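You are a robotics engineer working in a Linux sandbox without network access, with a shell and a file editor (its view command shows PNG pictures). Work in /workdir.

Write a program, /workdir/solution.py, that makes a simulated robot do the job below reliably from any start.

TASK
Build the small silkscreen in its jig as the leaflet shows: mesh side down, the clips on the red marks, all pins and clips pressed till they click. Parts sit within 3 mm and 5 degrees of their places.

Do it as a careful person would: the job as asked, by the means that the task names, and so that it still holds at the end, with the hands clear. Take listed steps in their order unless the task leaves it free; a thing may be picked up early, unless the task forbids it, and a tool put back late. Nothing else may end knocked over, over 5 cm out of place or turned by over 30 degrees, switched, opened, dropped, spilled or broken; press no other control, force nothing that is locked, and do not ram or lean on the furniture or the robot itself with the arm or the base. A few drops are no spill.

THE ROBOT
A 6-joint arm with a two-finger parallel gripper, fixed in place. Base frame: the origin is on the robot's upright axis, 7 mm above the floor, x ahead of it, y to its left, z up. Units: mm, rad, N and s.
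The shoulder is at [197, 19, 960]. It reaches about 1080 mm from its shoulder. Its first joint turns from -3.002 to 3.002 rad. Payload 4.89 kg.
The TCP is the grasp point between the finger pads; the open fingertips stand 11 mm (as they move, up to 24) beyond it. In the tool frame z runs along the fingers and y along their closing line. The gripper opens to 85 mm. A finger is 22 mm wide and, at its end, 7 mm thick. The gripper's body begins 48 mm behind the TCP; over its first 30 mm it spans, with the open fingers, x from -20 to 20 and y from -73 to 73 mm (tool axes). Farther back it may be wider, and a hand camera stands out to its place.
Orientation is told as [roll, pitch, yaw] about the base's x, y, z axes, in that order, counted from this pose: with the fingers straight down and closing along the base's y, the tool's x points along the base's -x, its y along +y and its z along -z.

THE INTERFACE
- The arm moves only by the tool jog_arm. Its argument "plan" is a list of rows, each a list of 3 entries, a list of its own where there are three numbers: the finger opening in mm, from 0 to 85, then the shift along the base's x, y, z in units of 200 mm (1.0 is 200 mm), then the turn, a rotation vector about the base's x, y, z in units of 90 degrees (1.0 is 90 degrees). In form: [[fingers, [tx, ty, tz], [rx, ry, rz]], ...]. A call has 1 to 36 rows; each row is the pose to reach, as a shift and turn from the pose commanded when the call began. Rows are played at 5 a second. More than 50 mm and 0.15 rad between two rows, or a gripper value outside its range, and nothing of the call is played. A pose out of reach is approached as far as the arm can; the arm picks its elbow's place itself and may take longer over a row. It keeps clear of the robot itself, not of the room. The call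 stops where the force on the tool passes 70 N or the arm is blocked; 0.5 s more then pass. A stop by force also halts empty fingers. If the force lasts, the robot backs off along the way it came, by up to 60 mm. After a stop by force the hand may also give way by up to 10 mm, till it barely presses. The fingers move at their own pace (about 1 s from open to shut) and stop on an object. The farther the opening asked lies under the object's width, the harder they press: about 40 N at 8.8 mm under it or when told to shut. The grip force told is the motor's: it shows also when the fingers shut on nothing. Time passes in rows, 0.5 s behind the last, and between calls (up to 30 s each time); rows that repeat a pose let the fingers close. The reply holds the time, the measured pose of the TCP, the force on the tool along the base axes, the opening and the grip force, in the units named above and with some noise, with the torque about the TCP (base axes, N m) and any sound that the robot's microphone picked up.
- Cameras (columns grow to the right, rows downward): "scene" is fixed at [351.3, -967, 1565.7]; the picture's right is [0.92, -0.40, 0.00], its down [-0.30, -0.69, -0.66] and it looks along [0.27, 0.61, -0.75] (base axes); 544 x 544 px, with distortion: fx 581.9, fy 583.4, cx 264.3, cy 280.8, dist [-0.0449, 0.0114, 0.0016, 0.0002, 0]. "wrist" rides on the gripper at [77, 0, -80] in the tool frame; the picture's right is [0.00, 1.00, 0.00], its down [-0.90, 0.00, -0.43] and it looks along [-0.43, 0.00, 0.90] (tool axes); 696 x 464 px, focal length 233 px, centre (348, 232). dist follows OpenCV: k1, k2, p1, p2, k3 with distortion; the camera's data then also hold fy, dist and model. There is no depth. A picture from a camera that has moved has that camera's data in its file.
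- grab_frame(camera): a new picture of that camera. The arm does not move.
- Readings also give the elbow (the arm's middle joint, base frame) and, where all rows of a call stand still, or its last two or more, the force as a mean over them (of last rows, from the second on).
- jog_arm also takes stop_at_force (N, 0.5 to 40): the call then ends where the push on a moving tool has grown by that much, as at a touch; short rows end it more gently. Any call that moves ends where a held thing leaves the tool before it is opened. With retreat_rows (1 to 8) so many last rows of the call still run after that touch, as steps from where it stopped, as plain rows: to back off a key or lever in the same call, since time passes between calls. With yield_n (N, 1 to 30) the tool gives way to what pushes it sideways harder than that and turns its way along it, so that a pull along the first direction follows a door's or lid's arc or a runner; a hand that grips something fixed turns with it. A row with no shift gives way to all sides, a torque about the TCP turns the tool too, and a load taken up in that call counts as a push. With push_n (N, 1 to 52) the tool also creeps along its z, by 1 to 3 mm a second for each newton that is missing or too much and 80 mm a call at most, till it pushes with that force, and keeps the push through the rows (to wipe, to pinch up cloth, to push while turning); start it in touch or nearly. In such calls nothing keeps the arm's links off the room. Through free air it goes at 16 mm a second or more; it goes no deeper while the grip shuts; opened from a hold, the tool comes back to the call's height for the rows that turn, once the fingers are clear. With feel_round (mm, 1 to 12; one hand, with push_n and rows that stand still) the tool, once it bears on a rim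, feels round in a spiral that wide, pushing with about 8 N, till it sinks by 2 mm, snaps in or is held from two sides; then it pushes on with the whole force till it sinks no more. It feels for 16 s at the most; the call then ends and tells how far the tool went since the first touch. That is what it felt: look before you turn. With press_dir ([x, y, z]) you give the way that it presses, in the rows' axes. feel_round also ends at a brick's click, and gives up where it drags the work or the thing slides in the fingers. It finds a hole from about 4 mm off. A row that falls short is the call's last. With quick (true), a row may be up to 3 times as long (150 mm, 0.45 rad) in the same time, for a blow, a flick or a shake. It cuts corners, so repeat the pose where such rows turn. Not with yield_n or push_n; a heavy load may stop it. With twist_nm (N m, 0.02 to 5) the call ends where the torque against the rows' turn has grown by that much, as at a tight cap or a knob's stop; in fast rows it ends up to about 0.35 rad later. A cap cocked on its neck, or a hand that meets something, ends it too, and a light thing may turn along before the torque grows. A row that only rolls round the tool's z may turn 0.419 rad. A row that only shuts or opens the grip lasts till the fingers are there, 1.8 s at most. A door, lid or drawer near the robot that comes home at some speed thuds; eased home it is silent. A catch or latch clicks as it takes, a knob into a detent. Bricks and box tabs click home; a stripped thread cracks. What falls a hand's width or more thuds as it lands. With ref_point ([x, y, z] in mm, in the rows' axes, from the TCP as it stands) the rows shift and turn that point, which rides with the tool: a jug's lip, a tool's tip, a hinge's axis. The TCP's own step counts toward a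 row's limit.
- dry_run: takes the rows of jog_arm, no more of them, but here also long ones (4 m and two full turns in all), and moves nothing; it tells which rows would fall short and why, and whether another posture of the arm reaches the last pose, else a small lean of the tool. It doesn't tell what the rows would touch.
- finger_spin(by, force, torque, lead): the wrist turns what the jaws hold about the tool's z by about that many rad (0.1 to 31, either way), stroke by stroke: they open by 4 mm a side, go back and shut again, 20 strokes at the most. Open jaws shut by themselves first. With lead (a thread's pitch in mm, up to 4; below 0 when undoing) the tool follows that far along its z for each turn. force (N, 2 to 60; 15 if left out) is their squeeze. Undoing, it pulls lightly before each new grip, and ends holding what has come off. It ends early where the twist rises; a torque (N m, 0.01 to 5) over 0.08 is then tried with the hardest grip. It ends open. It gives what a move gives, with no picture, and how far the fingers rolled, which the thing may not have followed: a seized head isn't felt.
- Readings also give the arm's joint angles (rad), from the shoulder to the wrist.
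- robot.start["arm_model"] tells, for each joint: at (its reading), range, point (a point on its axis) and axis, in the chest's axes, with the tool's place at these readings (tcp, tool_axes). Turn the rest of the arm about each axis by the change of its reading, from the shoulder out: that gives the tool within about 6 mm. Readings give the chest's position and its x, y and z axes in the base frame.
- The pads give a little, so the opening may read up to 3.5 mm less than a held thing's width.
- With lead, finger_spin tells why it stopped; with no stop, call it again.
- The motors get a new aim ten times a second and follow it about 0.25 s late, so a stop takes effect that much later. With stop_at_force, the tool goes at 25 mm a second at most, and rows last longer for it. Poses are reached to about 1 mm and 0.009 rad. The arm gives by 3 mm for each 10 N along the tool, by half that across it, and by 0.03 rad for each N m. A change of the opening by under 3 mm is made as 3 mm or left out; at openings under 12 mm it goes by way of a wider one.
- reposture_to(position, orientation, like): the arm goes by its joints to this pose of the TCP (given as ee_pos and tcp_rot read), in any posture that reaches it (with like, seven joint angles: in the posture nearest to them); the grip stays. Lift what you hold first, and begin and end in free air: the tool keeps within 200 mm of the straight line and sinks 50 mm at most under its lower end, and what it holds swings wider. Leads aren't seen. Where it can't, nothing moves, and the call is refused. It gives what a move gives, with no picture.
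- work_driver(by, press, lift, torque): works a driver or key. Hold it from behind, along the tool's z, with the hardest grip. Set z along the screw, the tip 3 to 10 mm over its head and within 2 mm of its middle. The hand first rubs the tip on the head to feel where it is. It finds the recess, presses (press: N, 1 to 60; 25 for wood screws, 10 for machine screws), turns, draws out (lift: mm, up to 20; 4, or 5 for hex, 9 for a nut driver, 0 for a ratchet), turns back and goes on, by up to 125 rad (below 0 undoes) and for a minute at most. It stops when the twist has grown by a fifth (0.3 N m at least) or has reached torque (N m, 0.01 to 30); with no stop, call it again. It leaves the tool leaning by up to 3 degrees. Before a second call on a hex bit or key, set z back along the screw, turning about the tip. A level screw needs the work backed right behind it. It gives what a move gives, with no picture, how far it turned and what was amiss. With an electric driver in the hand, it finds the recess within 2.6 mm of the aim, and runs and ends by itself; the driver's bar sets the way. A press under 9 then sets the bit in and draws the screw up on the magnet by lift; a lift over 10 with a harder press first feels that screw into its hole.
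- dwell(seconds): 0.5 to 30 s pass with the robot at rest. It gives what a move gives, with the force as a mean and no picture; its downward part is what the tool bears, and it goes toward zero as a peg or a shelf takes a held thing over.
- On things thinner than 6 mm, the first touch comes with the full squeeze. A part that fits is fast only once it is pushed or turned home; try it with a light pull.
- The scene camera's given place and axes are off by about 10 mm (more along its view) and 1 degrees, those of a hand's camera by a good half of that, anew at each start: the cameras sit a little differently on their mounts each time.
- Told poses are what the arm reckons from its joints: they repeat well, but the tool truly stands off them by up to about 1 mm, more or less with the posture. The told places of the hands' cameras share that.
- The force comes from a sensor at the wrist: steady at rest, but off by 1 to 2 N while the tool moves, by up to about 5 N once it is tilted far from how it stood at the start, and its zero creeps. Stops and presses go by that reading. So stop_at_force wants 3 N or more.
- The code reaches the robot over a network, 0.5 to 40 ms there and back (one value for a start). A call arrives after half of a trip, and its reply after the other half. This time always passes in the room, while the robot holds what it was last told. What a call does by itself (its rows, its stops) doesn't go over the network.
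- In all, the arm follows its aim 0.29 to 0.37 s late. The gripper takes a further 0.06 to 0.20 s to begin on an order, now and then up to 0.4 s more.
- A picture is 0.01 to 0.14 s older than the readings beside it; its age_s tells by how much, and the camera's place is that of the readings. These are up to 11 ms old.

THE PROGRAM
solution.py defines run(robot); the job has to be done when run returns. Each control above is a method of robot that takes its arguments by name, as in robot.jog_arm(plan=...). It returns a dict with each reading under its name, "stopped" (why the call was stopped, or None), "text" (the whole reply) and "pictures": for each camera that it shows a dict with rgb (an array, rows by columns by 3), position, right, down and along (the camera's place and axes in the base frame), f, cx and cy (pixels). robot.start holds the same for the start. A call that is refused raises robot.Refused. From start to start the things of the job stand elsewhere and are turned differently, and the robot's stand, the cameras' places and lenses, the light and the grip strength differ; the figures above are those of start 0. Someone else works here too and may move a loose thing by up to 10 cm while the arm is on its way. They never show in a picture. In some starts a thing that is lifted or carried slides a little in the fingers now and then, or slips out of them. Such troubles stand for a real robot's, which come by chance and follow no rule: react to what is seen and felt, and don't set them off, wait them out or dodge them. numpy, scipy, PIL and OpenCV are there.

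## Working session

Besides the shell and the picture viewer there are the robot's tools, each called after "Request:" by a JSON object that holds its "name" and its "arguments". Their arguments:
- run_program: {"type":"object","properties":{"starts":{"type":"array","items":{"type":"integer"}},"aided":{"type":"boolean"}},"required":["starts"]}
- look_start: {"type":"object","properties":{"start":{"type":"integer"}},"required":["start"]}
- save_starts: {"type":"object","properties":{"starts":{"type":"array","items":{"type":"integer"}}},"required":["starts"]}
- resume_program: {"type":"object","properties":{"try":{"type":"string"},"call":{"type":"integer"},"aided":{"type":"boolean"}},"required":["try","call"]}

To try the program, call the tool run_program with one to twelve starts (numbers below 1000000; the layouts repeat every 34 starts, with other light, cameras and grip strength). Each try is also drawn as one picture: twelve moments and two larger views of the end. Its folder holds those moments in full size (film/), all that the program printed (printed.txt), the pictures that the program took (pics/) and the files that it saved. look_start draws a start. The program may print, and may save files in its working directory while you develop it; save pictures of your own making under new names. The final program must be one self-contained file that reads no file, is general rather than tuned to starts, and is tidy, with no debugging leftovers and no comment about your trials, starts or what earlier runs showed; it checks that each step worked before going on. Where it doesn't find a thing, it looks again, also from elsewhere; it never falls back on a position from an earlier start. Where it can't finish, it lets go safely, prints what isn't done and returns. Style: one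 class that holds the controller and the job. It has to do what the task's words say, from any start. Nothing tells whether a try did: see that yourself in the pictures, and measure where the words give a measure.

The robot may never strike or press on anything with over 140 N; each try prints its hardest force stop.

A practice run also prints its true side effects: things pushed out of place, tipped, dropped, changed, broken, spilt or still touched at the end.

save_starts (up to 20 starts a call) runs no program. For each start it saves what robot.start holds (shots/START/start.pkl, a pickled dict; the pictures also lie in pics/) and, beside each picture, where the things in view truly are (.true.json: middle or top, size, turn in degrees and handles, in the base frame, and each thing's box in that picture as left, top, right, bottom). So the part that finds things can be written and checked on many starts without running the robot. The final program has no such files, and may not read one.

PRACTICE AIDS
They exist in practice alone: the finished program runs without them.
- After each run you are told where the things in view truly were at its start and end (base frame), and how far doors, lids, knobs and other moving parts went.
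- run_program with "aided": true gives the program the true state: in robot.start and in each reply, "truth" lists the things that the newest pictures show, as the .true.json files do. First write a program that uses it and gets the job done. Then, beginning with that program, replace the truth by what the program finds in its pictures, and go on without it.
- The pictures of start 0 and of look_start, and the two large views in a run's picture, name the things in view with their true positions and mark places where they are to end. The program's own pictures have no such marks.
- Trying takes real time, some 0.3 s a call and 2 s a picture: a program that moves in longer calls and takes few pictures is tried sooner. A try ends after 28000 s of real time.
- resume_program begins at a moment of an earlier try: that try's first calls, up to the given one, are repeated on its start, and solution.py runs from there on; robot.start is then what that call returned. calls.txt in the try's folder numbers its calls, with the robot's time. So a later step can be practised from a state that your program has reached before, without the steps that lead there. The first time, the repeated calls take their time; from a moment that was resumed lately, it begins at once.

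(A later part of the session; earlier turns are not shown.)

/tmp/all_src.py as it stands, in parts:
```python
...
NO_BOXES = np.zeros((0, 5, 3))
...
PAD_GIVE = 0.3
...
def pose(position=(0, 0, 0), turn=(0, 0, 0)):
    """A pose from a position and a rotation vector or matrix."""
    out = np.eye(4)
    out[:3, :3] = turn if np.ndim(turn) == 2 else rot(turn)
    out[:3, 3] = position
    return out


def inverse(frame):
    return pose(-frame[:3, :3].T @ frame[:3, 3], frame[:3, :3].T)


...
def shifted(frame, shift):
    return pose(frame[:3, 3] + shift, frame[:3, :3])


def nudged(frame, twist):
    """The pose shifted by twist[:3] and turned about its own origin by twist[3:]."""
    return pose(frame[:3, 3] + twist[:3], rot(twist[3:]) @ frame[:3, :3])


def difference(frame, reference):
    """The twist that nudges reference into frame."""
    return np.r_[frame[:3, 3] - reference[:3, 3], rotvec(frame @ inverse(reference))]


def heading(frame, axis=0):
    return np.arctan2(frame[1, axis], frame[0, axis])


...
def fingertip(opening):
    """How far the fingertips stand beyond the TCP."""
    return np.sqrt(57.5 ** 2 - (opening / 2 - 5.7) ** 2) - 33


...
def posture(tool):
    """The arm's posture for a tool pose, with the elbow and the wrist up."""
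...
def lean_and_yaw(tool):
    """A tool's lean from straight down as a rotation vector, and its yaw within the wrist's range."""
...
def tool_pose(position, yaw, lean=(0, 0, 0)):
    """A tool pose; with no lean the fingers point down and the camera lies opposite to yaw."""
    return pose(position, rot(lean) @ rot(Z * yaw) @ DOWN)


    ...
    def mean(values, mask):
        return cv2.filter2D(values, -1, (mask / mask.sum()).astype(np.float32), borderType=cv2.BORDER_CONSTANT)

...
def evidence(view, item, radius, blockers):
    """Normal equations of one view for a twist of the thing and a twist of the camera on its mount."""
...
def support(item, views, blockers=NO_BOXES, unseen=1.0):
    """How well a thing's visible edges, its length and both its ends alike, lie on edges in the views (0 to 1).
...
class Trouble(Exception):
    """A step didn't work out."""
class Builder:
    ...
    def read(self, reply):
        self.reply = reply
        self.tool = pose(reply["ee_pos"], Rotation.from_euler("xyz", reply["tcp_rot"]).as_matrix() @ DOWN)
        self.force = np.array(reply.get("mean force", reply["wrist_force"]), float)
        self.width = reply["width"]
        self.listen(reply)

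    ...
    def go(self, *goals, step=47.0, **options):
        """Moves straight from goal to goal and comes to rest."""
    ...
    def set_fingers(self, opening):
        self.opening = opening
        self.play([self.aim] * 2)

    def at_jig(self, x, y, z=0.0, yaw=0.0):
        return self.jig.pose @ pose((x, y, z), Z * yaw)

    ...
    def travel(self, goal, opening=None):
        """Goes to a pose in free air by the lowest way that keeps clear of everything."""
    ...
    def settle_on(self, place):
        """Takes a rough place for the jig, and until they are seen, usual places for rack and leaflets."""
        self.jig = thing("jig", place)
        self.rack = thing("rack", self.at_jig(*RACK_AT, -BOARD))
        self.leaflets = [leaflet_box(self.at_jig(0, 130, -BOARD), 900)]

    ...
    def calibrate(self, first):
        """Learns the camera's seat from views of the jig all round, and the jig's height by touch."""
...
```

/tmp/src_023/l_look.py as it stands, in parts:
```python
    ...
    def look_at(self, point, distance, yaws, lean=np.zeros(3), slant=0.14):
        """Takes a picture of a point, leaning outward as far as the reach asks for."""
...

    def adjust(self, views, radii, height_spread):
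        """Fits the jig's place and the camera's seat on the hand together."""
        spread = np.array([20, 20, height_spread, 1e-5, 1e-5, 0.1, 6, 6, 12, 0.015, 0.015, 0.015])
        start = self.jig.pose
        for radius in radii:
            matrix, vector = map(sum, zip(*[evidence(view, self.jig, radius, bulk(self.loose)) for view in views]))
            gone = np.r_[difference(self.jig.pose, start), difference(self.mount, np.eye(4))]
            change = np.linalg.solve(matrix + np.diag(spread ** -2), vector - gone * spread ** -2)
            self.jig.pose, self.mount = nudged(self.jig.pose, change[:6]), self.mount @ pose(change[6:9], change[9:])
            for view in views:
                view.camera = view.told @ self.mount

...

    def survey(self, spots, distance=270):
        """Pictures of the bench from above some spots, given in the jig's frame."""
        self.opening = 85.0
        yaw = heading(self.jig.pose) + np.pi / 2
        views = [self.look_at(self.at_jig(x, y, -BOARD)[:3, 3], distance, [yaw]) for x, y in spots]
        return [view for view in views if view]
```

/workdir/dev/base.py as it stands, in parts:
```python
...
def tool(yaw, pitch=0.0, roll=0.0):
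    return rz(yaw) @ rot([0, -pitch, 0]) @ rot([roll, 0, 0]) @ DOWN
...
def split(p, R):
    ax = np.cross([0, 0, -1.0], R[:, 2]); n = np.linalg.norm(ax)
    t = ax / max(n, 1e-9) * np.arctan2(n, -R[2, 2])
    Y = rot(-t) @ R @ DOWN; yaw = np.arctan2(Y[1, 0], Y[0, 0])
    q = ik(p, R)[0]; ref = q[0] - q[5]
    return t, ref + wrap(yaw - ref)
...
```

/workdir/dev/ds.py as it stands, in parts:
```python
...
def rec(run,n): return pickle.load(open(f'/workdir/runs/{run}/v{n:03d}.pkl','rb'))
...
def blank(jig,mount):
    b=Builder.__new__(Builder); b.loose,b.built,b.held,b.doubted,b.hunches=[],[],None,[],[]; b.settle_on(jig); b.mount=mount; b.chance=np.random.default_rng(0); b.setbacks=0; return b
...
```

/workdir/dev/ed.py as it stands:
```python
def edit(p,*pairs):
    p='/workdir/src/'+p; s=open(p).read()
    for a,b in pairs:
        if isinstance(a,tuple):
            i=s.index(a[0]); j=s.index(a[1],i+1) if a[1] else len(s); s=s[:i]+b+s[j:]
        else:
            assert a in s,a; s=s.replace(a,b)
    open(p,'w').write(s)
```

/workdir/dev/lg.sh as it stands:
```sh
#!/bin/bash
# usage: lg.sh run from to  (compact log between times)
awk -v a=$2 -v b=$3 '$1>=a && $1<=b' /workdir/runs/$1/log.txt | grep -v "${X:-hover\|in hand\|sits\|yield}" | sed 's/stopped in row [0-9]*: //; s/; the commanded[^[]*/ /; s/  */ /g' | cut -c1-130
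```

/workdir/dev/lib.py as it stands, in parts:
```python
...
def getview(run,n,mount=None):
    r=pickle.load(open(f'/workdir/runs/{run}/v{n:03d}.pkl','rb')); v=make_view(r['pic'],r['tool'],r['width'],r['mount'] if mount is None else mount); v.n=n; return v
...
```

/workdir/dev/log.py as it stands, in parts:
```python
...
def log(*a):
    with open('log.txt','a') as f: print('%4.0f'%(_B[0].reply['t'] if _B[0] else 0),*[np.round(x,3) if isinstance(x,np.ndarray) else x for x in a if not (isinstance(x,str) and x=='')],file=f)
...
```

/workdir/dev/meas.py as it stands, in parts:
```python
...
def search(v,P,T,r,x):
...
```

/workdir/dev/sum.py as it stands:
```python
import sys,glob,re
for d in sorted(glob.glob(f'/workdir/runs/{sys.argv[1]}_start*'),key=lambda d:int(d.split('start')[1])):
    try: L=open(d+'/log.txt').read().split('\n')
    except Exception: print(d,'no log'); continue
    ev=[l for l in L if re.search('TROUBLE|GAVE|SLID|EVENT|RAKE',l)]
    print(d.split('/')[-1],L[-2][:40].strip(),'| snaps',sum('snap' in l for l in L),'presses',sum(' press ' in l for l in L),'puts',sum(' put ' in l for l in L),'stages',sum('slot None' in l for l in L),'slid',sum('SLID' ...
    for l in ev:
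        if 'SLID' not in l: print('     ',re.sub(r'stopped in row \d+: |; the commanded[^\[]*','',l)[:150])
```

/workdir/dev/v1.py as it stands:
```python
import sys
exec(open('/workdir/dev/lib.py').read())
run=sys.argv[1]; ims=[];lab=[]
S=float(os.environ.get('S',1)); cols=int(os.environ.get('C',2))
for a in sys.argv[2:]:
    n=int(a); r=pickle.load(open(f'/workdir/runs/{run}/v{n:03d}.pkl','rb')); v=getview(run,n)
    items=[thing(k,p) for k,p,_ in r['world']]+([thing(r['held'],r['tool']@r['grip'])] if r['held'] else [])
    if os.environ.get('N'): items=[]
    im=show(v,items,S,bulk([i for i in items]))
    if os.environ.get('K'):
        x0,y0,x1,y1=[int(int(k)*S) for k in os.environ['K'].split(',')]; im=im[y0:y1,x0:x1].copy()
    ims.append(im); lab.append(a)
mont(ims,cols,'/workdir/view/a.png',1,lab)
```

Request:
{"name": "run_program", "arguments": {"starts": [87,94,63,66,67,41,42,45,48,86,61,39], "aided": true}}

```text
start 87: the program ran to its end; ended at 677 s after 388 calls; force stops 0; side effects: none; picture: runs/028_start87/film.png
truly, at the start (base frame, mm): long frame bar middle [623.0, -475.0, 741.0], turned -5.0 degrees; short frame bar middle [424.0, -402.0, 741.0], turned -86.0 degrees; long frame bar middle [628.0, -410.0, 741.0], turned -1.0 degrees; short frame bar middle [472.0, -413.0, 741.0], turned -93.0 degrees; yellow mesh panel middle [593.0, -863.0, 741.0], turned -71.0 degrees; corner pin middle [473.0, -850.0, 738.0], turned 20.0 degrees; corner pin middle [395.0, -861.0, 739.0], turned -122.0 degrees; corner pin middle [636.0, -322.0, 738.0], turned 90.0 degrees; corner pin middle [400.0, -580.0, 738.0], turned 32.0 degrees; red frame clip middle [479.0, -769.0, 738.0], turned -180.0 degrees; red frame clip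 middle [488.0, -700.0, 738.0], turned 13.0 degrees; red frame clip middle [408.0, -922.0, 738.0], turned 65.0 degrees; red frame clip middle [398.0, -771.0, 738.0], turned -174.0 degrees
truly, at the end (base frame, mm): long frame bar middle [547.0, -626.0, 750.0], turned -91.0 degrees; short frame bar middle [618.0, -533.0, 750.0], turned -1.0 degrees; long frame bar middle [685.0, -629.0, 750.0], turned -91.0 degrees; short frame bar middle [614.0, -721.0, 750.0], turned 179.0 degrees; yellow mesh panel middle [615.0, -626.0, 750.0], turned -91.0 degrees; corner pin middle [686.0, -535.0, 756.0], turned 34.0 degrees; corner pin middle [683.0, -723.0, 757.0], turned 79.0 degrees; corner pin middle [544.0, -720.0, 756.0], turned -151.0 degrees; red frame clip middle [550.0, -585.0, 756.0], turned -92.0 degrees; red frame clip middle [680.0, -668.0, 756.0], turned -91.0 degrees; red frame clip middle [682.0, -588.0, 756.0], turned 89.0 degrees; red frame clip middle [548.0, -665.0, 756.0], turned -91.0 degrees; silkscreen leaflet middle [881.0, -661.0, 863.0], turned -103.0 degrees; worn rubber middle [618.0, -1018.0, 735.0], turned -1.0 degrees
The silkscreen is built.

start 94: the program ran to its end; ended at 996 s after 424 calls; force stops 0; side effects: none; picture: runs/028_start94/film.png
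truly, at the start (base frame, mm): long frame bar middle [753.0, -300.0, 745.0], turned 8.0 degrees; short frame bar middle [520.0, -136.0, 745.0], turned 116.0 degrees; long frame bar middle [756.0, -244.0, 745.0], turned 4.0 degrees; short frame bar middle [600.0, -223.0, 745.0], turned -82.0 degrees; yellow mesh panel middle [811.0, -663.0, 746.0], turned 1.0 degrees; corner pin middle [549.0, -403.0, 742.0], turned 146.0 degrees; corner pin middle [867.0, -160.0, 743.0], turned 110.0 degrees; corner pin middle [550.0, -363.0, 742.0], turned 79.0 degrees; corner pin middle [623.0, -336.0, 742.0], turned -100.0 degrees; red frame clip middle [595.0, -757.0, 743.0], turned 74.0 degrees; red frame clip middle [635.0, -632.0, 743.0], turned 105.0 degrees; red frame clip middle [559.0, -542.0, 743.0], turned 1.0 degrees; red frame clip middle [600.0, -687.0, 743.0], turned -131.0 degrees
truly, at the end (base frame, mm): long frame bar middle [835.0, -438.0, 754.0], turned 94.0 degrees; short frame bar middle [520.0, -136.0, 745.0], turned 116.0 degrees; long frame bar middle [700.0, -457.0, 759.0], turned -86.0 degrees; short frame bar middle [600.0, -223.0, 745.0], turned -82.0 degrees; yellow mesh panel middle [811.0, -663.0, 746.0], turned 1.0 degrees; corner pin middle [549.0, -403.0, 742.0], turned 146.0 degrees; corner pin middle [867.0, -160.0, 743.0], turned 110.0 degrees; corner pin middle [550.0, -363.0, 742.0], turned 79.0 degrees; corner pin middle [623.0, -336.0, 742.0], turned -100.0 degrees; red frame clip middle [595.0, -757.0, 743.0], turned 74.0 degrees; red frame clip middle [635.0, -632.0, 743.0], turned 105.0 degrees; red frame clip middle [559.0, -542.0, 743.0], turned 1.0 degrees; red frame clip middle [600.0, -687.0, 743.0], turned -131.0 degrees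; silkscreen leaflet middle [1036.0, -424.0, 868.0], turned -75.0 degrees; worn rubber middle [807.0, -833.0, 740.0], turned 4.0 degrees
Not done: long bar, long bar, short bar, short bar, pin, pin, pin, pin, panel, clip, clip, clip, clip still to be fitted (a long bar was moved).

start 63: the program ran to its end; ended at 789 s after 435 calls; force stops 0; side effects: none; picture: runs/028_start63/film.png
truly, at the start (base frame, mm): long frame bar middle [725.0, -342.0, 751.0], turned -4.0 degrees; short frame bar middle [546.0, -293.0, 751.0], turned -88.0 degrees; long frame bar middle [744.0, -291.0, 751.0], turned 0.0 degrees; short frame bar middle [590.0, -272.0, 751.0], turned -89.0 degrees; yellow mesh panel middle [803.0, -717.0, 751.0], turned -91.0 degrees; corner pin middle [771.0, -199.0, 748.0], turned -154.0 degrees; corner pin middle [519.0, -561.0, 749.0], turned 107.0 degrees; corner pin middle [528.0, -467.0, 748.0], turned 27.0 degrees; corner pin middle [709.0, -745.0, 748.0], turned 17.0 degrees; red frame clip middle [545.0, -655.0, 748.0], turned -141.0 degrees; red frame clip middle [692.0, -676.0, 748.0], turned -150.0 degrees; red frame clip middle [629.0, -656.0, 748.0], turned 177.0 degrees; red frame clip middle [606.0, -593.0, 748.0], turned -111.0 degrees; brass thumb nut middle [612.0, 35.0, 748.0], turned -89.0 degrees; brass thumb nut middle [611.0, 91.0, 748.0], turned -89.0 degrees; green pilot lens middle [684.0, 68.0, 766.0], turned -89.0 degrees
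truly, at the end (base frame, mm): long frame bar middle [667.0, -496.0, 760.0], turned -89.0 degrees; short frame bar middle [738.0, -589.0, 760.0], turned -179.0 degrees; long frame bar middle [805.0, -494.0, 760.0], turned 91.0 degrees; short frame bar middle [735.0, -401.0, 760.0], turned 1.0 degrees; yellow mesh panel middle [735.0, -495.0, 760.0], turned -89.0 degrees; corner pin middle [804.0, -400.0, 766.0], turned 81.0 degrees; corner pin middle [666.0, -402.0, 766.0], turned 146.0 degrees; corner pin middle [669.0, -590.0, 766.0], turned -136.0 degrees; corner pin middle [807.0, -588.0, 766.0], turned 45.0 degrees; red frame clip middle [800.0, -455.0, 765.0], turned -89.0 degrees; red frame clip middle [802.0, -535.0, 765.0], turned 91.0 degrees; red frame clip middle [670.0, -536.0, 765.0], turned -89.0 degrees; red frame clip middle [669.0, -456.0, 765.0], turned -89.0 degrees; silkscreen leaflet middle [977.0, -407.0, 873.0], turned -87.0 degrees; worn rubber middle [753.0, -885.0, 745.0], turned 1.0 degrees
The silkscreen is built.

start 66: the program ran to its end; ended at 862 s after 479 calls; force stops 0; side effects: none; picture: runs/028_start66/film.png
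truly, at the start (base frame, mm): long frame bar middle [586.0, -422.0, 757.0], turned -7.0 degrees; short frame bar middle [401.0, -442.0, 757.0], turned 95.0 degrees; long frame bar middle [719.0, -327.0, 757.0], turned 176.0 degrees; short frame bar middle [582.0, -269.0, 757.0], turned 82.0 degrees; yellow mesh panel middle [613.0, -869.0, 757.0], turned 90.0 degrees; corner pin middle [392.0, -627.0, 753.0], turned -117.0 degrees; corner pin middle [458.0, -307.0, 755.0], turned -177.0 degrees; corner pin middle [424.0, -787.0, 753.0], turned 125.0 degrees; corner pin middle [371.0, -782.0, 753.0], turned 67.0 degrees; red frame clip middle [521.0, -745.0, 754.0], turned 166.0 degrees; red frame clip middle [468.0, -875.0, 754.0], turned -101.0 degrees; red frame clip middle [406.0, -694.0, 754.0], turned 44.0 degrees; red frame clip middle [393.0, -862.0, 754.0], turned 115.0 degrees; brass thumb nut middle [556.0, -63.0, 754.0], turned -96.0 degrees; green pilot lens middle [631.0, -40.0, 772.0], turned -96.0 degrees; brass thumb nut middle [562.0, -7.0, 754.0], turned -96.0 degrees
truly, at the end (base frame, mm): long frame bar middle [679.0, -612.0, 766.0], turned -96.0 degrees; short frame bar middle [622.0, -511.0, 766.0], turned 174.0 degrees; long frame bar middle [542.0, -597.0, 766.0], turned 84.0 degrees; short frame bar middle [601.0, -698.0, 766.0], turned -6.0 degrees; yellow mesh panel middle [610.0, -604.0, 766.0], turned 84.0 degrees; corner pin middle [690.0, -518.0, 772.0], turned 45.0 degrees; corner pin middle [553.0, -503.0, 772.0], turned 122.0 degrees; corner pin middle [532.0, -690.0, 772.0], turned -159.0 degrees; corner pin middle [669.0, -705.0, 772.0], turned -59.0 degrees; red frame clip middle [541.0, -637.0, 771.0], turned -96.0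 degrees; red frame clip middle [680.0, -571.0, 771.0], turned -96.0 degrees; red frame clip middle [671.0, -651.0, 771.0], turned -96.0 degrees; red frame clip middle [549.0, -557.0, 771.0], turned 83.0 degrees; silkscreen leaflet middle [848.0, -627.0, 879.0], turned -95.0 degrees; worn rubber middle [578.0, -994.0, 751.0], turned -6.0 degrees
The silkscreen is built.

start 67: the program ran to its end; ended at 868 s after 470 calls; force stops 0; side effects: none; picture: runs/028_start67/film.png
truly, at the start (base frame, mm): long frame bar middle [533.0, -441.0, 742.0], turned -12.0 degrees; short frame bar middle [382.0, -313.0, 742.0], turned -117.0 degrees; long frame bar middle [586.0, -367.0, 742.0], turned -17.0 degrees; short frame bar middle [629.0, -303.0, 742.0], turned 174.0 degrees; yellow mesh panel middle [566.0, -841.0, 743.0], turned 81.0 degrees; corner pin middle [544.0, -737.0, 739.0], turned 166.0 degrees; corner pin middle [339.0, -878.0, 740.0], turned 118.0 degrees; corner pin middle [432.0, -855.0, 739.0], turned 25.0 degrees; corner pin middle [421.0, -553.0, 739.0], turned -140.0 degrees; red frame clip middle [464.0, -766.0, 740.0], turned 56.0 degrees; red frame clip middle [385.0, -760.0, 740.0], turned -34.0 degrees; red frame clip middle [325.0, -503.0, 740.0], turned 37.0 degrees; red frame clip middle [343.0, -641.0, 740.0], turned 138.0 degrees
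truly, at the end (base frame, mm): long frame bar middle [483.0, -587.0, 752.0], turned -96.0 degrees; short frame bar middle [562.0, -501.0, 751.0], turned 174.0 degrees; long frame bar middle [621.0, -601.0, 752.0], turned -96.0 degrees; short frame bar middle [542.0, -688.0, 751.0], turned 174.0 degrees; yellow mesh panel middle [552.0, -594.0, 752.0], turned -96.0 degrees; corner pin middle [474.0, -681.0, 758.0], turned -3.0 degrees; corner pin middle [493.0, -494.0, 758.0], turned 137.0 degrees; corner pin middle [630.0, -508.0, 758.0], turned 19.0 degrees; corner pin middle [611.0, -695.0, 758.0], turned -166.0 degrees; red frame clip middle [613.0, -641.0, 757.0], turned 85.0 degrees; red frame clip middle [483.0, -627.0, 757.0], turned -96.0 degrees; red frame clip middle [622.0, -561.0, 757.0], turned 84.0 degrees; red frame clip middle [491.0, -548.0, 757.0], turned -96.0 degrees; silkscreen leaflet middle [816.0, -682.0, 865.0], turned -86.0 degrees
The silkscreen is built.

start 41: the program ran to its end; ended at 784 s after 437 calls; force stops 1, the hardest at 70 N; side effects: none; picture: runs/028_start41/film.png
truly, at the start (base frame, mm): long frame bar middle [613.0, 206.0, 744.0], turned 176.0 degrees; short frame bar middle [545.0, 350.0, 744.0], turned -69.0 degrees; long frame bar middle [768.0, 269.0, 744.0], turned 7.0 degrees; short frame bar middle [826.0, 342.0, 744.0], turned 172.0 degrees; yellow mesh panel middle [760.0, -148.0, 744.0], turned 3.0 degrees; corner pin middle [642.0, 174.0, 749.0], turned 164.0 degrees; corner pin middle [617.0, 56.0, 742.0], turned -114.0 degrees; corner pin middle [857.0, -37.0, 742.0], turned -4.0 degrees; corner pin middle [550.0, 143.0, 741.0], turned -133.0 degrees; red frame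 clip middle [635.0, -235.0, 742.0], turned -75.0 degrees; red frame clip middle [550.0, -113.0, 742.0], turned 20.0 degrees; red frame clip middle [529.0, 56.0, 742.0], turned 33.0 degrees; red frame clip middle [786.0, -273.0, 742.0], turned -3.0 degrees
truly, at the end (base frame, mm): long frame bar middle [815.0, 48.0, 753.0], turned 88.0 degrees; short frame bar middle [743.0, -43.0, 753.0], turned -2.0 degrees; long frame bar middle [677.0, 53.0, 753.0], turned -92.0 degrees; short frame bar middle [749.0, 145.0, 753.0], turned 178.0 degrees; yellow mesh panel middle [746.0, 51.0, 753.0], turned -92.0 degrees; corner pin middle [812.0, -46.0, 760.0], turned 126.0 degrees; corner pin middle [680.0, 147.0, 760.0], turned 106.0 degrees; corner pin middle [818.0, 142.0, 760.0], turned 5.0 degrees; corner pin middle [674.0, -41.0, 760.0], turned -119.0 degrees; red frame clip middle [679.0, 12.0, 759.0], turned -92.0 degrees; red frame clip middle [812.0, 89.0, 759.0], turned -92.0 degrees; red frame clip middle [810.0, 9.0, 759.0], turned -91.0 degrees; red frame clip middle [681.0, 92.0, 759.0], turned 89.0 degrees; silkscreen leaflet middle [1031.0, -19.0, 867.0], turned -88.0 degrees
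The silkscreen is built.

start 42: the program ran to its end; ended at 858 s after 502 calls; force stops 0; side effects: none; picture: runs/028_start42/film.png
truly, at the start (base frame, mm): long frame bar middle [714.0, -173.0, 742.0], turned 16.0 degrees; short frame bar middle [453.0, -278.0, 742.0], turned 85.0 degrees; long frame bar middle [697.0, -241.0, 742.0], turned 4.0 degrees; short frame bar middle [547.0, -256.0, 742.0], turned -73.0 degrees; yellow mesh panel middle [687.0, -674.0, 742.0], turned 4.0 degrees; corner pin middle [529.0, -689.0, 739.0], turned -72.0 degrees; corner pin middle [488.0, -535.0, 740.0], turned 152.0 degrees; corner pin middle [582.0, -550.0, 743.0], turned 162.0 degrees; corner pin middle [554.0, -498.0, 739.0], turned 37.0 degrees; red frame clip middle [509.0, -743.0, 740.0], turned 15.0 degrees; red frame clip middle [612.0, -778.0, 740.0], turned -103.0 degrees; red frame clip middle [490.0, -631.0, 740.0], turned -105.0 degrees; red frame clip middle [632.0, -333.0, 740.0], turned 145.0 degrees
truly, at the end (base frame, mm): long frame bar middle [612.0, -478.0, 751.0], turned -87.0 degrees; short frame bar middle [676.0, -381.0, 751.0], turned 3.0 degrees; long frame bar middle [750.0, -471.0, 751.0], turned -87.0 degrees; short frame bar middle [686.0, -569.0, 751.0], turned 3.0 degrees; yellow mesh panel middle [682.0, -475.0, 751.0], turned -87.0 degrees; corner pin middle [617.0, -572.0, 758.0], turned -145.0 degrees; corner pin middle [755.0, -565.0, 758.0], turned 101.0 degrees; corner pin middle [745.0, -377.0, 758.0], turned 57.0 degrees; corner pin middle [607.0, -384.0, 758.0], turned 129.0 degrees; red frame clip middle [614.0, -438.0, 757.0], turned -87.0 degrees; red frame clip middle [745.0,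 -432.0, 757.0], turned -87.0 degrees; red frame clip middle [749.0, -512.0, 757.0], turned -87.0 degrees; red frame clip middle [618.0, -518.0, 757.0], turned -87.0 degrees; silkscreen leaflet middle [971.0, -443.0, 865.0], turned -77.0 degrees; worn rubber middle [712.0, -865.0, 737.0], turned 3.0 degrees
The silkscreen is built.

start 45: the program ran to its end; ended at 786 s after 442 calls; force stops 0; side effects: none; picture: runs/028_start45/film.png
truly, at the start (base frame, mm): long frame bar middle [560.0, -506.0, 745.0], turned -6.0 degrees; short frame bar middle [312.0, -354.0, 745.0], turned 112.0 degrees; long frame bar middle [606.0, -429.0, 745.0], turned 169.0 degrees; short frame bar middle [418.0, -430.0, 745.0], turned -96.0 degrees; yellow mesh panel middle [515.0, -926.0, 745.0], turned 97.0 degrees; corner pin middle [610.0, -371.0, 742.0], turned -90.0 degrees; corner pin middle [316.0, -818.0, 743.0], turned -132.0 degrees; corner pin middle [326.0, -759.0, 742.0], turned 137.0 degrees; corner pin middle [459.0, -391.0, 742.0], turned 1.0 degrees; red frame clip middle [308.0, -692.0, 742.0], turned 129.0 degrees; red frame clip middle [311.0, -947.0, 742.0], turned 90.0 degrees; red frame clip middle [414.0, -625.0, 742.0], turned -152.0 degrees; red frame clip middle [412.0, -764.0, 742.0], turned -176.0 degrees
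truly, at the end (base frame, mm): long frame bar middle [604.0, -677.0, 754.0], turned -96.0 degrees; short frame bar middle [525.0, -763.0, 754.0], turned -6.0 degrees; long frame bar middle [467.0, -662.0, 754.0], turned 84.0 degrees; short frame bar middle [546.0, -576.0, 754.0], turned -7.0 degrees; yellow mesh panel middle [535.0, -669.0, 754.0], turned 84.0 degrees; corner pin middle [594.0, -771.0, 761.0], turned 157.0 degrees; corner pin middle [457.0, -755.0, 760.0], turned -165.0 degrees; corner pin middle [477.0, -568.0, 760.0], turned 69.0 degrees; corner pin middle [614.0, -584.0, 760.0], turned 54.0 degrees; red frame clip middle [604.0, -636.0, 760.0], turned 84.0 degrees; red frame clip middle [596.0, -716.0, 760.0], turned 84.0 degrees; red frame clip middle [465.0, -702.0, 760.0], turned 84.0 degrees; red frame clip middle [474.0, -623.0, 760.0], turned -97.0 degrees; silkscreen leaflet middle [778.0, -696.0, 868.0], turned -96.0 degrees; worn rubber middle [502.0, -1059.0, 739.0], turned -6.0 degrees
The silkscreen is built.

start 48: the program ran to its end; ended at 1009 s after 582 calls; force stops 0; side effects: none; picture: runs/028_start48/film.png
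truly, at the start (base frame, mm): long frame bar middle [567.0, -502.0, 755.0], turned -2.0 degrees; short frame bar middle [373.0, -409.0, 755.0], turned -105.0 degrees; long frame bar middle [582.0, -425.0, 755.0], turned -16.0 degrees; short frame bar middle [437.0, -410.0, 755.0], turned -94.0 degrees; yellow mesh panel middle [571.0, -889.0, 755.0], turned -9.0 degrees; corner pin middle [373.0, -542.0, 752.0], turned -92.0 degrees; corner pin middle [351.0, -705.0, 752.0], turned 127.0 degrees; corner pin middle [374.0, -846.0, 752.0], turned 79.0 degrees; corner pin middle [393.0, -940.0, 752.0], turned -102.0 degrees; red frame clip middle [346.0, -780.0, 753.0], turned 28.0 degrees; red frame clip middle [430.0, -832.0, 753.0], turned -126.0 degrees; red frame clip middle [446.0, -699.0, 753.0], turned 19.0 degrees; red frame clip middle [446.0, -627.0, 753.0], turned -71.0 degrees
truly, at the end (base frame, mm): long frame bar middle [497.0, -639.0, 764.0], turned -93.0 degrees; short frame bar middle [572.0, -550.0, 764.0], turned 177.0 degrees; long frame bar middle [634.0, -648.0, 764.0], turned 86.0 degrees; short frame bar middle [560.0, -737.0, 764.0], turned 176.0 degrees; yellow mesh panel middle [566.0, -643.0, 764.0], turned -94.0 degrees; corner pin middle [628.0, -742.0, 771.0], turned -123.0 degrees; corner pin middle [641.0, -554.0, 771.0], turned -74.0 degrees; corner pin middle [491.0, -733.0, 771.0], turned -101.0 degrees; corner pin middle [503.0, -545.0, 771.0], turned 131.0 degrees; red frame clip middle [634.0, -607.0, 770.0], turned 86.0 degrees; red frame clip middle [629.0, -687.0, 770.0], turned -94.0 degrees; red frame clip middle [498.0, -679.0, 770.0], turned 86.0 degrees; red frame clip middle [503.0, -599.0, 770.0], turned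 86.0 degrees; silkscreen leaflet middle [836.0, -661.0, 878.0], turned -81.0 degrees
The silkscreen is built.

start 86: the program ran to its end; ended at 865 s after 473 calls; force stops 0; side effects: none; picture: runs/028_start86/film.png
truly, at the start (base frame, mm): long frame bar middle [674.0, -391.0, 749.0], turned -5.0 degrees; short frame bar middle [477.0, -271.0, 749.0], turned -79.0 degrees; long frame bar middle [797.0, -269.0, 749.0], turned 25.0 degrees; short frame bar middle [543.0, -338.0, 749.0], turned -92.0 degrees; yellow mesh panel middle [641.0, -797.0, 749.0], turned 64.0 degrees; corner pin middle [627.0, -288.0, 746.0], turned -55.0 degrees; corner pin middle [504.0, -711.0, 747.0], turned 176.0 degrees; corner pin middle [770.0, -617.0, 750.0], turned -16.0 degrees; corner pin middle [460.0, -410.0, 746.0], turned -55.0 degrees; red frame clip middle [550.0, -572.0, 747.0], turned -170.0 degrees; red frame clip middle [475.0, -827.0, 747.0], turned -91.0 degrees; red frame clip middle [547.0, -652.0, 747.0], turned 96.0 degrees; red frame clip middle [447.0, -720.0, 747.0], turned 38.0 degrees
truly, at the end (base frame, mm): long frame bar middle [739.0, -556.0, 758.0], turned -94.0 degrees; short frame bar middle [676.0, -458.0, 758.0], turned -3.0 degrees; long frame bar middle [601.0, -549.0, 758.0], turned -94.0 degrees; short frame bar middle [664.0, -646.0, 758.0], turned -3.0 degrees; yellow mesh panel middle [670.0, -552.0, 758.0], turned 86.0 degrees; corner pin middle [596.0, -642.0, 765.0], turned -124.0 degrees; corner pin middle [607.0, -455.0, 765.0], turned 127.0 degrees; corner pin middle [733.0, -650.0, 765.0], turned 90.0 degrees; corner pin middle [745.0, -462.0, 765.0], turned 41.0 degrees; red frame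 clip middle [602.0, -588.0, 764.0], turned -93.0 degrees; red frame clip middle [737.0, -516.0, 764.0], turned -93.0 degrees; red frame clip middle [606.0, -508.0, 764.0], turned -93.0 degrees; red frame clip middle [733.0, -596.0, 764.0], turned 87.0 degrees; silkscreen leaflet middle [915.0, -592.0, 872.0], turned -92.0 degrees; worn rubber middle [657.0, -943.0, 744.0], turned -4.0 degrees
The silkscreen is built.

start 61: the program ran to its end; ended at 751 s after 423 calls; force stops 0; side effects: none; picture: runs/028_start61/film.png
truly, at the start (base frame, mm): long frame bar middle [697.0, -241.0, 751.0], turned -1.0 degrees; short frame bar middle [468.0, -195.0, 751.0], turned -84.0 degrees; long frame bar middle [685.0, -198.0, 751.0], turned 3.0 degrees; short frame bar middle [552.0, -104.0, 751.0], turned 130.0 degrees; yellow mesh panel middle [714.0, -660.0, 751.0], turned 0.0 degrees; corner pin middle [530.0, -619.0, 747.0], turned 142.0 degrees; corner pin middle [707.0, -288.0, 752.0], turned 81.0 degrees; corner pin middle [801.0, -593.0, 749.0], turned -84.0 degrees; corner pin middle [476.0, -665.0, 747.0], turned -154.0 degrees; red frame clip middle [488.0, -562.0, 748.0], turned 28.0 degrees; red frame clip middle [474.0, -455.0, 748.0], turned 175.0 degrees; red frame clip middle [554.0, -708.0, 748.0], turned -175.0 degrees; red frame clip middle [451.0, -321.0, 748.0], turned 80.0 degrees
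truly, at the end (base frame, mm): long frame bar middle [757.0, -412.0, 760.0], turned -88.0 degrees; short frame bar middle [684.0, -321.0, 760.0], turned 3.0 degrees; long frame bar middle [619.0, -418.0, 760.0], turned -88.0 degrees; short frame bar middle [693.0, -509.0, 760.0], turned -178.0 degrees; yellow mesh panel middle [688.0, -415.0, 760.0], turned 92.0 degrees; corner pin middle [753.0, -318.0, 766.0], turned 38.0 degrees; corner pin middle [615.0, -324.0, 766.0], turned -121.0 degrees; corner pin middle [623.0, -512.0, 766.0], turned 159.0 degrees; corner pin middle [761.0, -506.0, 766.0], turned -148.0 degrees; red frame clip middle [752.0, -373.0, 765.0], turned 92.0 degrees; red frame clip middle [624.0, -458.0, 765.0], turned 92.0 degrees; red frame clip middle [755.0, -453.0, 765.0], turned -88.0 degrees; red frame clip middle [621.0, -378.0, 765.0], turned 92.0 degrees; silkscreen leaflet middle [968.0, -398.0, 873.0], turned -96.0 degrees; framed glass middle [762.0, 44.0, 747.0], turned 3.0 degrees
The silkscreen is built.

start 39: the program ran to its end; ended at 663 s after 377 calls; force stops 0; side effects: none; picture: runs/028_start39/film.png
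truly, at the start (base frame, mm): long frame bar middle [227.0, 584.0, 749.0], turned -81.0 degrees; short frame bar middle [150.0, 408.0, 749.0], turned -14.0 degrees; long frame bar middle [95.0, 578.0, 749.0], turned -84.0 degrees; short frame bar middle [152.0, 597.0, 749.0], turned -87.0 degrees; yellow mesh panel middle [593.0, 648.0, 749.0], turned 99.0 degrees; corner pin middle [298.0, 493.0, 746.0], turned 14.0 degrees; corner pin middle [648.0, 511.0, 746.0], turned -33.0 degrees; corner pin middle [514.0, 420.0, 746.0], turned -1.0 degrees; corner pin middle [452.0, 408.0, 746.0], turned 148.0 degrees; red frame clip middle [545.0, 492.0, 747.0], turned 176.0 degrees; red frame clip middle [280.0, 401.0, 747.0], turned -156.0 degrees; red frame clip middle [711.0, 609.0, 747.0], turned -118.0 degrees; red frame clip middle [609.0, 426.0, 747.0], turned -89.0 degrees
truly, at the end (base frame, mm): long frame bar middle [390.0, 685.0, 758.0], turned -173.0 degrees; short frame bar middle [491.0, 628.0, 758.0], turned -83.0 degrees; long frame bar middle [407.0, 548.0, 758.0], turned -173.0 degrees; short frame bar middle [305.0, 605.0, 758.0], turned -83.0 degrees; yellow mesh panel middle [398.0, 616.0, 758.0], turned 7.0 degrees; corner pin middle [483.0, 696.0, 764.0], turned -46.0 degrees; corner pin middle [313.0, 537.0, 764.0], turned -134.0 degrees; corner pin middle [297.0, 673.0, 764.0], turned 154.0 degrees; corner pin middle [500.0, 559.0, 764.0], turned -38.0 degrees; red frame clip middle [367.0, 546.0, 764.0], turned -173.0 degrees; red frame clip middle [351.0, 676.0, 764.0], turned -173.0 degrees; red frame clip middle [430.0, 686.0, 764.0], turned -173.0 degrees; red frame clip middle [446.0, 555.0, 764.0], turned -173.0 degrees; silkscreen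 leaflet middle [480.0, 862.0, 872.0], turned 13.0 degrees; worn rubber middle [785.0, 675.0, 743.0], turned 97.0 degrees
The silkscreen is built.
```

```bash
cd /workdir && python dev/sum.py 028
```

```text
028_start39 663 DONE | snaps 8 presses 8 puts 13 stages 0 slid 0
028_start41 784 DONE | snaps 9 presses 8 puts 17 stages 4 slid 2
       383   EVENT the force on the tool passed its limit at 70 N (the readings are from af heard: snap [0.1 0.4 1.7]
028_start42 858 DONE | snaps 8 presses 8 puts 20 stages 5 slid 0
       373 TROUBLE the fingers missed a pin None [  74.02 -115.36   32.02]
028_start45 786 DONE | snaps 8 presses 9 puts 14 stages 1 slid 1
       527 TROUBLE a clip isn't where it was None [ 271.79 -187.97   56.92]
028_start48 1009 DONE | snaps 8 presses 8 puts 17 stages 5 slid 0
        96 TROUBLE a long bar slipped out the held thing left the tool[-218.92    2.69   45.52]
       416 TROUBLE stopped on the way the held thing left the tool[  76.69 -209.     49.52]
       931 TROUBLE stopped on the way the held thing left the tool[-279.43  -44.98   43.22]
028_start61 751 DONE | snaps 8 presses 9 puts 15 stages 2 slid 1
028_start63 789 DONE | snaps 8 presses 9 puts 15 stages 2 slid 0
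       407   RAKE [-31.78  31.97   0.33] None
028_start66 862 DONE | snaps 8 presses 8 puts 16 stages 4 slid 2
       488 TROUBLE stopped on the way the held thing left the tool[-277.94  -81.96   51.12]
028_start67 868 DONE | snaps 8 presses 8 puts 18 stages 5 slid 0
028_start86 865 DONE | snaps 8 presses 8 puts 16 stages 3 slid 1
       745 TROUBLE a clip was moved None [ 287.91 -178.1    58.22]
028_start87 677 DONE | snaps 8 presses 8 puts 14 stages 1 slid 0
028_start94 996 GAVE UP | snaps 0 presses 3 puts 14 stages 0 slid 0
       162 TROUBLE a long bar doesn't sit in its place None [ -7.69 105.04 127.42]
       263 TROUBLE a long bar was moved None [-207.57   -2.28   61.12]
       360 TROUBLE a long bar was moved None [-206.73    1.27   60.72]
       467 TROUBLE a long bar was moved None [ 8.56 67.15 75.02]
       568 TROUBLE a long bar was moved None [-206.87   -0.82   60.22]
       757 TROUBLE a long bar doesn't sit in its place None [  -0.8  -119.75  130.62]
       897 TROUBLE a long bar doesn't sit in its place None [ -9.15 102.74 125.02]
       990 TROUBLE a long bar was moved None [ 16.86 -65.13  75.92]
       996 GAVE UP
```

```bash
cd /workdir && X=zzz dev/lg.sh 028_start94 0 270; N=1 S=0.7 C=3 python dev/v1.py 028_start94 0 1 2 3 4 16
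```

```text
 58 found lo 0.85 lo 0.85 sh 0.82 sh 0.79 cl 0.69 cl 0.64 cl 0.63 cl 0.61 pi 0.70 pi 0.69 pi 0.69 pi 0.67 pa 0.84 missing [] 5 15
 90 inspect long bar [16, 17] merit 0.37 tilt 0.1 [-144.13 -6.78 -8.35] T [ 3.5 4.8 -1.1] tilt 0/0
 90 round merit 0.52 tilt 0.2 [-144.74 0.13 -8.44] T [-3.3 3.8 -1. ] tilt 0/0
 90 way cost 1.4 slot 0 lean 11/12 cam low 38 38
 123 hover 18 [ 0.26 -0.17 0.01] support 0.34
 128 shut short -0.4 22.0 36.3
 132 in hand 19 [ 0.21 -2.97 0.6 ] -0.12 sure 0.18 w 22.0 T [ 0.3 -2.8 -1.2] tilt 1/0
 136 put (0, 0) short 5.4 [ 0.2 -0.5 1.3]
 148 sits [20, 21] [ 1.95 69.99 3.51] [4.64 4.64 2.18 2.18] support 0.28
 153 press 2 N touch -3.1 end [-0.07 -0.27 -3.06] [0.8 0.47] lean 0.0
 162 sits [22, 23] [ 1.97 69.81 3.32] [4.63 4.63 1.87 1.87] support 0.27
 162 TROUBLE a long bar doesn't sit in its place None [ -7.69 105.04 127.42]
 190 found lo 0.90 sh 0.88 sh 0.83 cl 0.73 cl 0.73 cl 0.72 cl 0.65 pi 0.72 pi 0.70 pi 0.63 pi 0.61 pa 0.87 lo 0.75 missing [] 24 3
 230 inspect long bar [39, 40] merit 0.33 tilt 0.3 [-199.94 -0.82 -8.4 ] T [ 4.4 4.7 -1.1] tilt 0/0
 230 round merit 0.51 tilt 0.2 [-207.04 -0.76 -8.44] T [ 4.8 -2.4 -1. ] tilt 0/0
 230 way cost 0.2 slot 1 lean 11/11 cam low 38 38
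 263 hover 41 [0.95 0.03 0.18] support 0.16
 263 TROUBLE a long bar was moved None [-207.57 -2.28 61.12]
```

View /workdir/view/a.png

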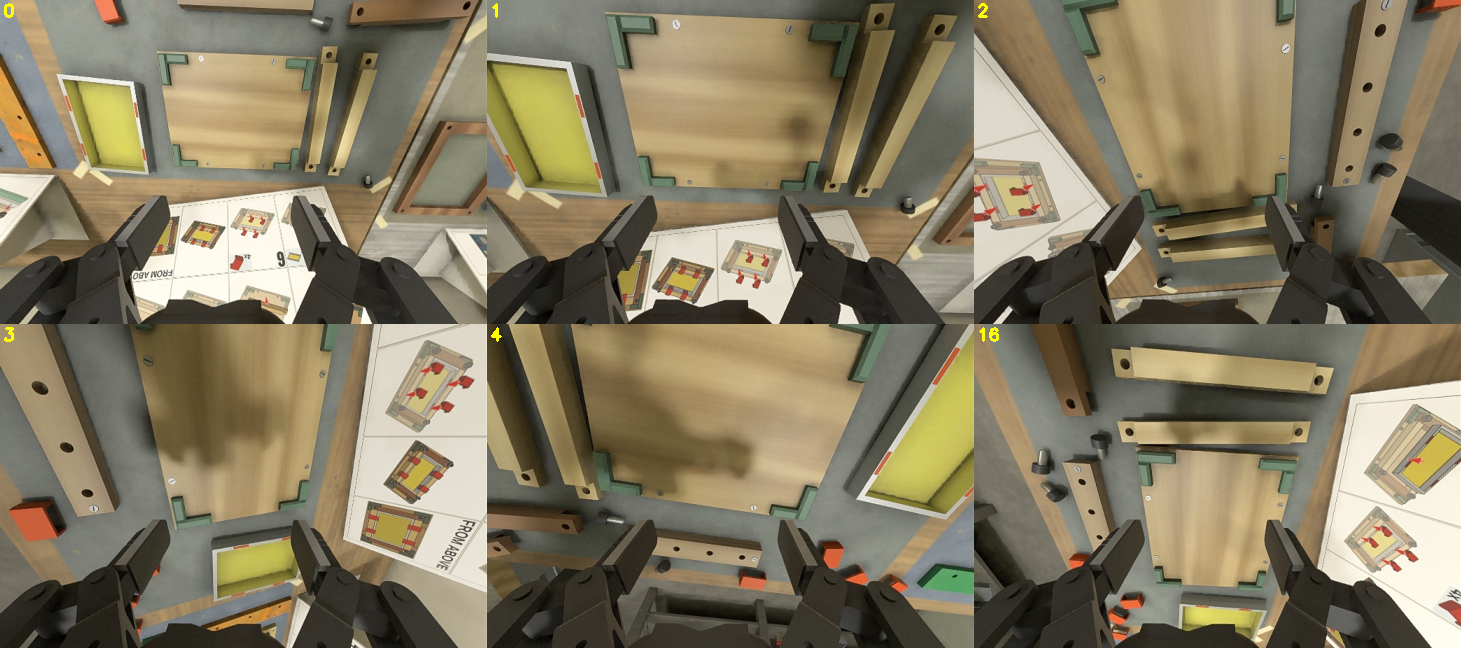

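```bash
cd /workdir && cat > dev/t35.py <<'EOF'
exec(open('/workdir/dev/ds.py').read())
def job(a):
    run,seed=a
    try: r0,rf=rec(run,1),rec(run,16)
    except Exception: return None
    rng=np.random.default_rng(seed); extra=pose(rng.normal(0,3,3),rng.normal(0,0.006,3)) if seed else np.eye(4)
    b=blank(r0['world'][0][1],np.eye(4)); n=[0]
    def get(k):
        v=getview(run,k,np.eye(4)); v.told=v.told@extra; v.camera=v.told@b.mount; return v
    first=get(0)
    if seed:
        p=first.told@inverse(first.told@inverse(extra))@b.jig.pose; b.settle_on(pose(p[:3,3],Z*heading(p)))
    def look(*a,**k):
        n[0]+=1; return get(n[0]) if n[0]<5 else None
    b.look_at=look; b.travel=b.set_fingers=lambda *a,**k:None; b.go=lambda *a,**k:False; b.aim=first.tool
    b.tool=pose((0,0,rf['world'][0][1][2,3]+fingertip(0)-PAD_GIVE)); t=time.time()
    try: b.calibrate(first); msg=''
    except Trouble as e: msg=str(e)
    return run,seed,np.array([support(b.jig,[get(k)]) for k in range(5)]),difference(extra@b.mount,np.eye(4)),msg,time.time()-t
runs=[d.split('/')[-1] for d in sorted(glob.glob('/workdir/runs/02[0238]_*')+glob.glob('/workdir/runs/03*'))]
with Pool(2) as p: R=[r for r in p.map(job,[(r,s) for r in runs for s in eval(sys.argv[1])]) if r]
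print(len(R),'min support pct',np.percentile([r[2].min() for r in R],[0,5,25,50,100]),'mount sd',np.std([r[3] for r in R],axis=0),'max',np.max([abs(r[3]) for r in R],axis=0),'t',np.mean([r[5] for r in R]))
B=[r for r in R if r[2].min()<0.6 or r[4]]; print(len(B),'bad')
for r in B[:12]: print(*r[:3],r[3][:3],r[4])
EOF
python dev/t35.py "[0]"; python dev/t35.py "[1,2,3]"
```

```text
44 min support pct [0.102 0.639 0.693 0.732 0.802] mount sd [3.254 2.805 7.34  0.007 0.006 0.006] max [ 7.786  6.741 18.495  0.014  0.018  0.014] t 0.26422560756856744
2 bad
022_start10 0 [0.823 0.849 0.27  0.855 0.102] [ 0.116 -6.741 -1.217] the jig could not be measured
028_start94 0 [0.853 0.858 0.198 0.208 0.115] [ 6.884 -2.05  -0.425] 
132 min support pct [0.039 0.135 0.688 0.729 0.802] mount sd [3.612 2.895 7.709 0.007 0.006 0.006] max [10.216  8.772 19.148  0.014  0.018  0.014] t 0.2726503303556731
8 bad
020_start16 1 [0.891 0.834 0.288 0.313 0.161] [  0.343   0.885 -15.625] 
020_start8 1 [0.816 0.817 0.091 0.103 0.04 ] [ 6.257  4.291 -3.64 ] 
022_start29 3 [0.924 0.89  0.193 0.064 0.078] [ 4.303 -8.371 -5.104] 
023_start57 3 [0.882 0.839 0.169 0.068 0.046] [ 7.736 -8.772  1.015] 
023_start61 3 [0.752 0.681 0.168 0.124 0.039] [  6.263   4.905 -18.335] the jig could not be measured
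028_start39 3 [0.813 0.823 0.165 0.131 0.066] [  7.598   2.472 -19.148] the jig could not be measured
028_start61 3 [0.768 0.638 0.163 0.139 0.045] [  6.092   4.609 -18.119] the jig could not be measured
028_start94 2 [0.859 0.849 0.235 0.203 0.104] [ 7.083 -2.317 -0.503] 
```

```bash
cd /workdir && python - <<'EOF'
exec(open('/workdir/dev/ed.py').read())
edit('l_look.py',
(('    def adjust(','    def survey'),'''    def reseat(self, views, mount, place):
        """Takes a new seat of the camera on the hand, and a new place of the jig."""
        self.mount, self.jig.pose = mount, place
        for view in views:
            view.camera = view.told @ mount

    def adjust(self, views, radii, height_spread):
        """Fits the jig's place and the camera's seat together; tells how well each view then agrees."""
        spread = np.array([20, 20, height_spread, 1e-5, 1e-5, 0.1, 6, 6, 12, 0.015, 0.015, 0.015])
        start = self.jig.pose
        for radius in radii:
            matrix, vector = map(sum, zip(*[evidence(view, self.jig, radius, NO_BOXES) for view in views]))
            gone = np.r_[difference(self.jig.pose, start), difference(self.mount, np.eye(4))]
            change = np.linalg.solve(matrix + np.diag(spread ** -2), vector - gone * spread ** -2)
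            self.reseat(views, self.mount @ pose(change[6:9], change[9:]), nudged(self.jig.pose, change[:6]))
        return [support(self.jig, [view]) for view in views]

    def align(self, views):
        """Adjusts from several guesses at the camera's seat, and keeps the best outcome."""
        mount, place, tries = self.mount, self.jig.pose, []
        for offset in itertools.product((0, 6, -6), (0, 6, -6), [0]):
            self.reseat(views, shifted(mount, offset), shifted(place, views[0].told[:3, :3] @ offset))
            tries.append((sum(self.adjust(views, (14, 12, 9, 7, 5, 3, 2), 20)), self.mount, self.jig.pose))
        self.reseat(views, *max(tries, key=lambda entry: entry[0])[1:])

    def calibrate(self, first):
        """Learns the camera's seat from views of the jig all round, and the jig's height by touch."""
        views = [first]
        for turn, distance, lean in ((0.8, 200, 0.0), (2.2, 180, 0.0), (-0.8, 190, 0.3), (-2.2, 170, 0.0)):
            yaw = posture(first.tool).swing + turn
            view = self.look_at(self.at_jig(0, -10)[:3, 3], distance, [yaw], lean * self.jig.pose[:3, 0])
            if view:
                views.append(view)
                self.align(views)
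        for x in (0, -55, 55):
            touch = tool_pose(self.at_jig(x, -30, fingertip(0) - PAD_GIVE)[:3, 3], lean_and_yaw(self.aim)[1])
            self.travel(shifted(touch, 30 * Z), 0.0)
            self.set_fingers(0.0)
            touched = not self.go(shifted(touch, -20 * Z), step=4.0, stop_at_force=4)
            rise = self.tool[2, 3] - touch[2, 3]
            self.go(shifted(self.aim, 50 * Z))
            if touched and abs(rise) < 12:
                self.reseat(views, shifted(self.mount, rise * first.told[2, :3]), shifted(self.jig.pose, rise * Z))
                if min(self.adjust(views, (4, 3, 2, 1.5, 1.5), 0.01)) > 0.4:
                    self.settle_on(self.jig.pose)
                    return views
        raise Trouble("the jig could not be measured")

'''))
EOF
python dev/t35.py "[0]"; python dev/t35.py "[1,2,3,4,5,6]"
```

```text
44 min support pct [0.63  0.645 0.701 0.746 0.802] mount sd [3.458 2.66  7.542 0.007 0.006 0.005] max [10.192  5.397 18.502  0.014  0.018  0.014] t 1.8216208002784036
0 bad
264 min support pct [0.634 0.643 0.696 0.741 0.805] mount sd [3.461 2.659 7.542 0.007 0.006 0.005] max [10.214  5.416 18.505  0.014  0.018  0.014] t 1.9833105468388759
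0 bad
```

```bash
cd /workdir && python - <<'EOF'
import glob,re
for f in sorted(glob.glob('runs/028_*/log.txt')):
    kind=None;o=[];slot=None
    for l in open(f):
        if ' inspect ' in l: kind=l.split()[2]
        m=re.search(r'slot (\w+)',l)
        if m: slot=m[1]
        m=re.search(r'press (-?\d+) N touch (\S+).*lean (\S+)',l)
        if m: o.append(f"{kind[0]}{slot}:{m[1]}/{m[2]}{'' if 'snap' in l else '!'}{'L'+m[3][2] if m[3]!='0.0' else ''}")
    if o: print(f.split('/')[1][9:],*o)
EOF
for c in "42 350 375" "45 515 600" "86 720 750" "41 355 385"; do set -- $c; echo "== $c"; X=zzz dev/lg.sh 028_start$1 $2 $3; done
```

```text
39 p1:14/5.7 p3:13/6.2 p2:11/6.3 p0:21/2.8 c1:27/1.9 c3:30/1.8 c2:25/1.8 c0:23/1.8
41 p3:13/6.4 p1:2/5.7 p0:24/6.2 p2:12/4.1 c1:30/1.7 c3:31/1.8 c0:24/2.0 c2:24/2.1
42 p1:23/3.1 p3:13/5.9 p2:12/6.5 p0:20/3.3 c0:30/1.9 c2:31/2.0 c3:28/1.9 c1:26/2.0
45 s0:11/-0.2!L1 p3:13/3.1 p1:23/5.3 p2:14/5.9 p0:11/6.7L2 c1:23/1.7 c3:28/1.7 c2:23/1.7 c0:31/1.8
48 p1:19/7.2 p3:16/5.9 p2:13/3.3 p0:18/6.6L2 c1:33/1.6 c2:22/1.9 c0:29/1.9 c3:38/1.9
61 l0:0/-4.5! p3:16/6.3 p1:22/6.5 p2:25/6.9 p0:12/6.1 c1:27/1.9 c3:28/1.9 c0:22/2.1 c2:33/1.9
63 p1:12/6.3 p3:14/5.6 p2:21/4.3 p0:18/6.5L2 c1:23/1.9 c3:56/1.9! c3:1/0.7 c2:32/1.9 c0:37/2.0L1
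66 p3:14/6.5 p1:12/6.1 p2:12/6.0 p0:19/3.4L2 c1:33/1.9 c3:34/1.8 c2:21/1.8 c0:39/1.8
67 p2:14/6.3 p3:26/6.3 p1:23/6.0 p0:21/6.2 c0:32/1.7 c1:36/1.8 c2:34/1.6 c3:39/1.7
86 p3:13/6.2 p1:21/6.6 p2:22/6.4 p0:18/3.6L2 c1:35/2.0 c3:26/2.1 c2:30/1.7 c0:39/2.0
87 p2:12/5.7 p1:12/5.8 p3:12/6.9 p0:10/8.0L3 c1:25/1.8 c3:25/1.9 c2:31/1.8 c0:39/2.1L1
94 l0:2/-3.1! l1:1/-4.0! l0:12/-0.5!
== 42 350 375
 356 inspect pin [51, 52] merit 0.64 tilt 103.8 [ 71.29 -104.8 1.32] T [-0.6 -0.2 -0.8] tilt 105/104
 356 way cost 8.8 slot None lean 8/29 cam low 35 29 ROUGH
 366 hover 53 [-0.05 0.01 -0.03] support 0.64
 370 shut short 0.5 0.0 33.4
 373 TROUBLE the fingers missed a pin None [ 74.02 -115.36 32.02]
== 45 515 600
 519 sits [70, 71] [ 0.43 -0.43 0.8 ] [0.6 0.75 0.86 1. ] support 0.87
 527 inspect clip [72, 73] merit 0.09 tilt 1.5 [ 299.25 -193.24 -8.86] T [ 0.4 -0.4 -0.6] tilt 0/1
 527 round merit 0.28 tilt 1.0 [ 291.3 -196.28 7.78] T [ 2.6 -8.7 -17.3] tilt 0/1
 527 TROUBLE a clip isn't where it was None [ 271.79 -187.97 56.92]
 598 sits [89, 90] [ 0.39 -0.35 0.66] [0.59 0.63 0.68 0.72] support 0.88
 598 found cl 0.62 cl 0.59 cl 0.50 cl 0.47 missing [] 74 88
== 86 720 750
 728 press 26 N touch 2.1 end [0.51 0.37 0.3 ] [-5.38 3.66] lean 0.0 snap
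 739 inspect clip [90, 91] merit 0.67 tilt 0.1 [ 285.73 -178.1 -8.76] T [ 0.4 -0.4 1.7] tilt 0/0
 739 way cost 0.6 slot 2 lean 11/12 cam high 52 52
 745 hover 92 [-0.47 -0.76 0.02] support 0.14
 745 TROUBLE a clip was moved None [ 287.91 -178.1 58.22]
== 41 355 385
 356 shut short -0.0 15.7 50.0
 362 in hand 53 [ 0. -0. 0.03] 0.00 sure 0.85 w 15.7 T [ 0.7 0.6 -0.1] tilt 0/0
 367 yield 8 [ 0.2 -0.03 5.28] True
 369 yield 14 [ 0.2 -0.12 0.68] False
 369 put (0, 0) short 0.7 [0.2 0.6 3.8]
 383 EVENT the force on the tool passed its limit at 70 N (the readings are from af heard: snap [0.1 0.4 1.7]
 383 press 2 N touch 5.7 end [-0.58 -0.01 -0.1 ] [-0.79 -0.21] lean 0.0 snap
```

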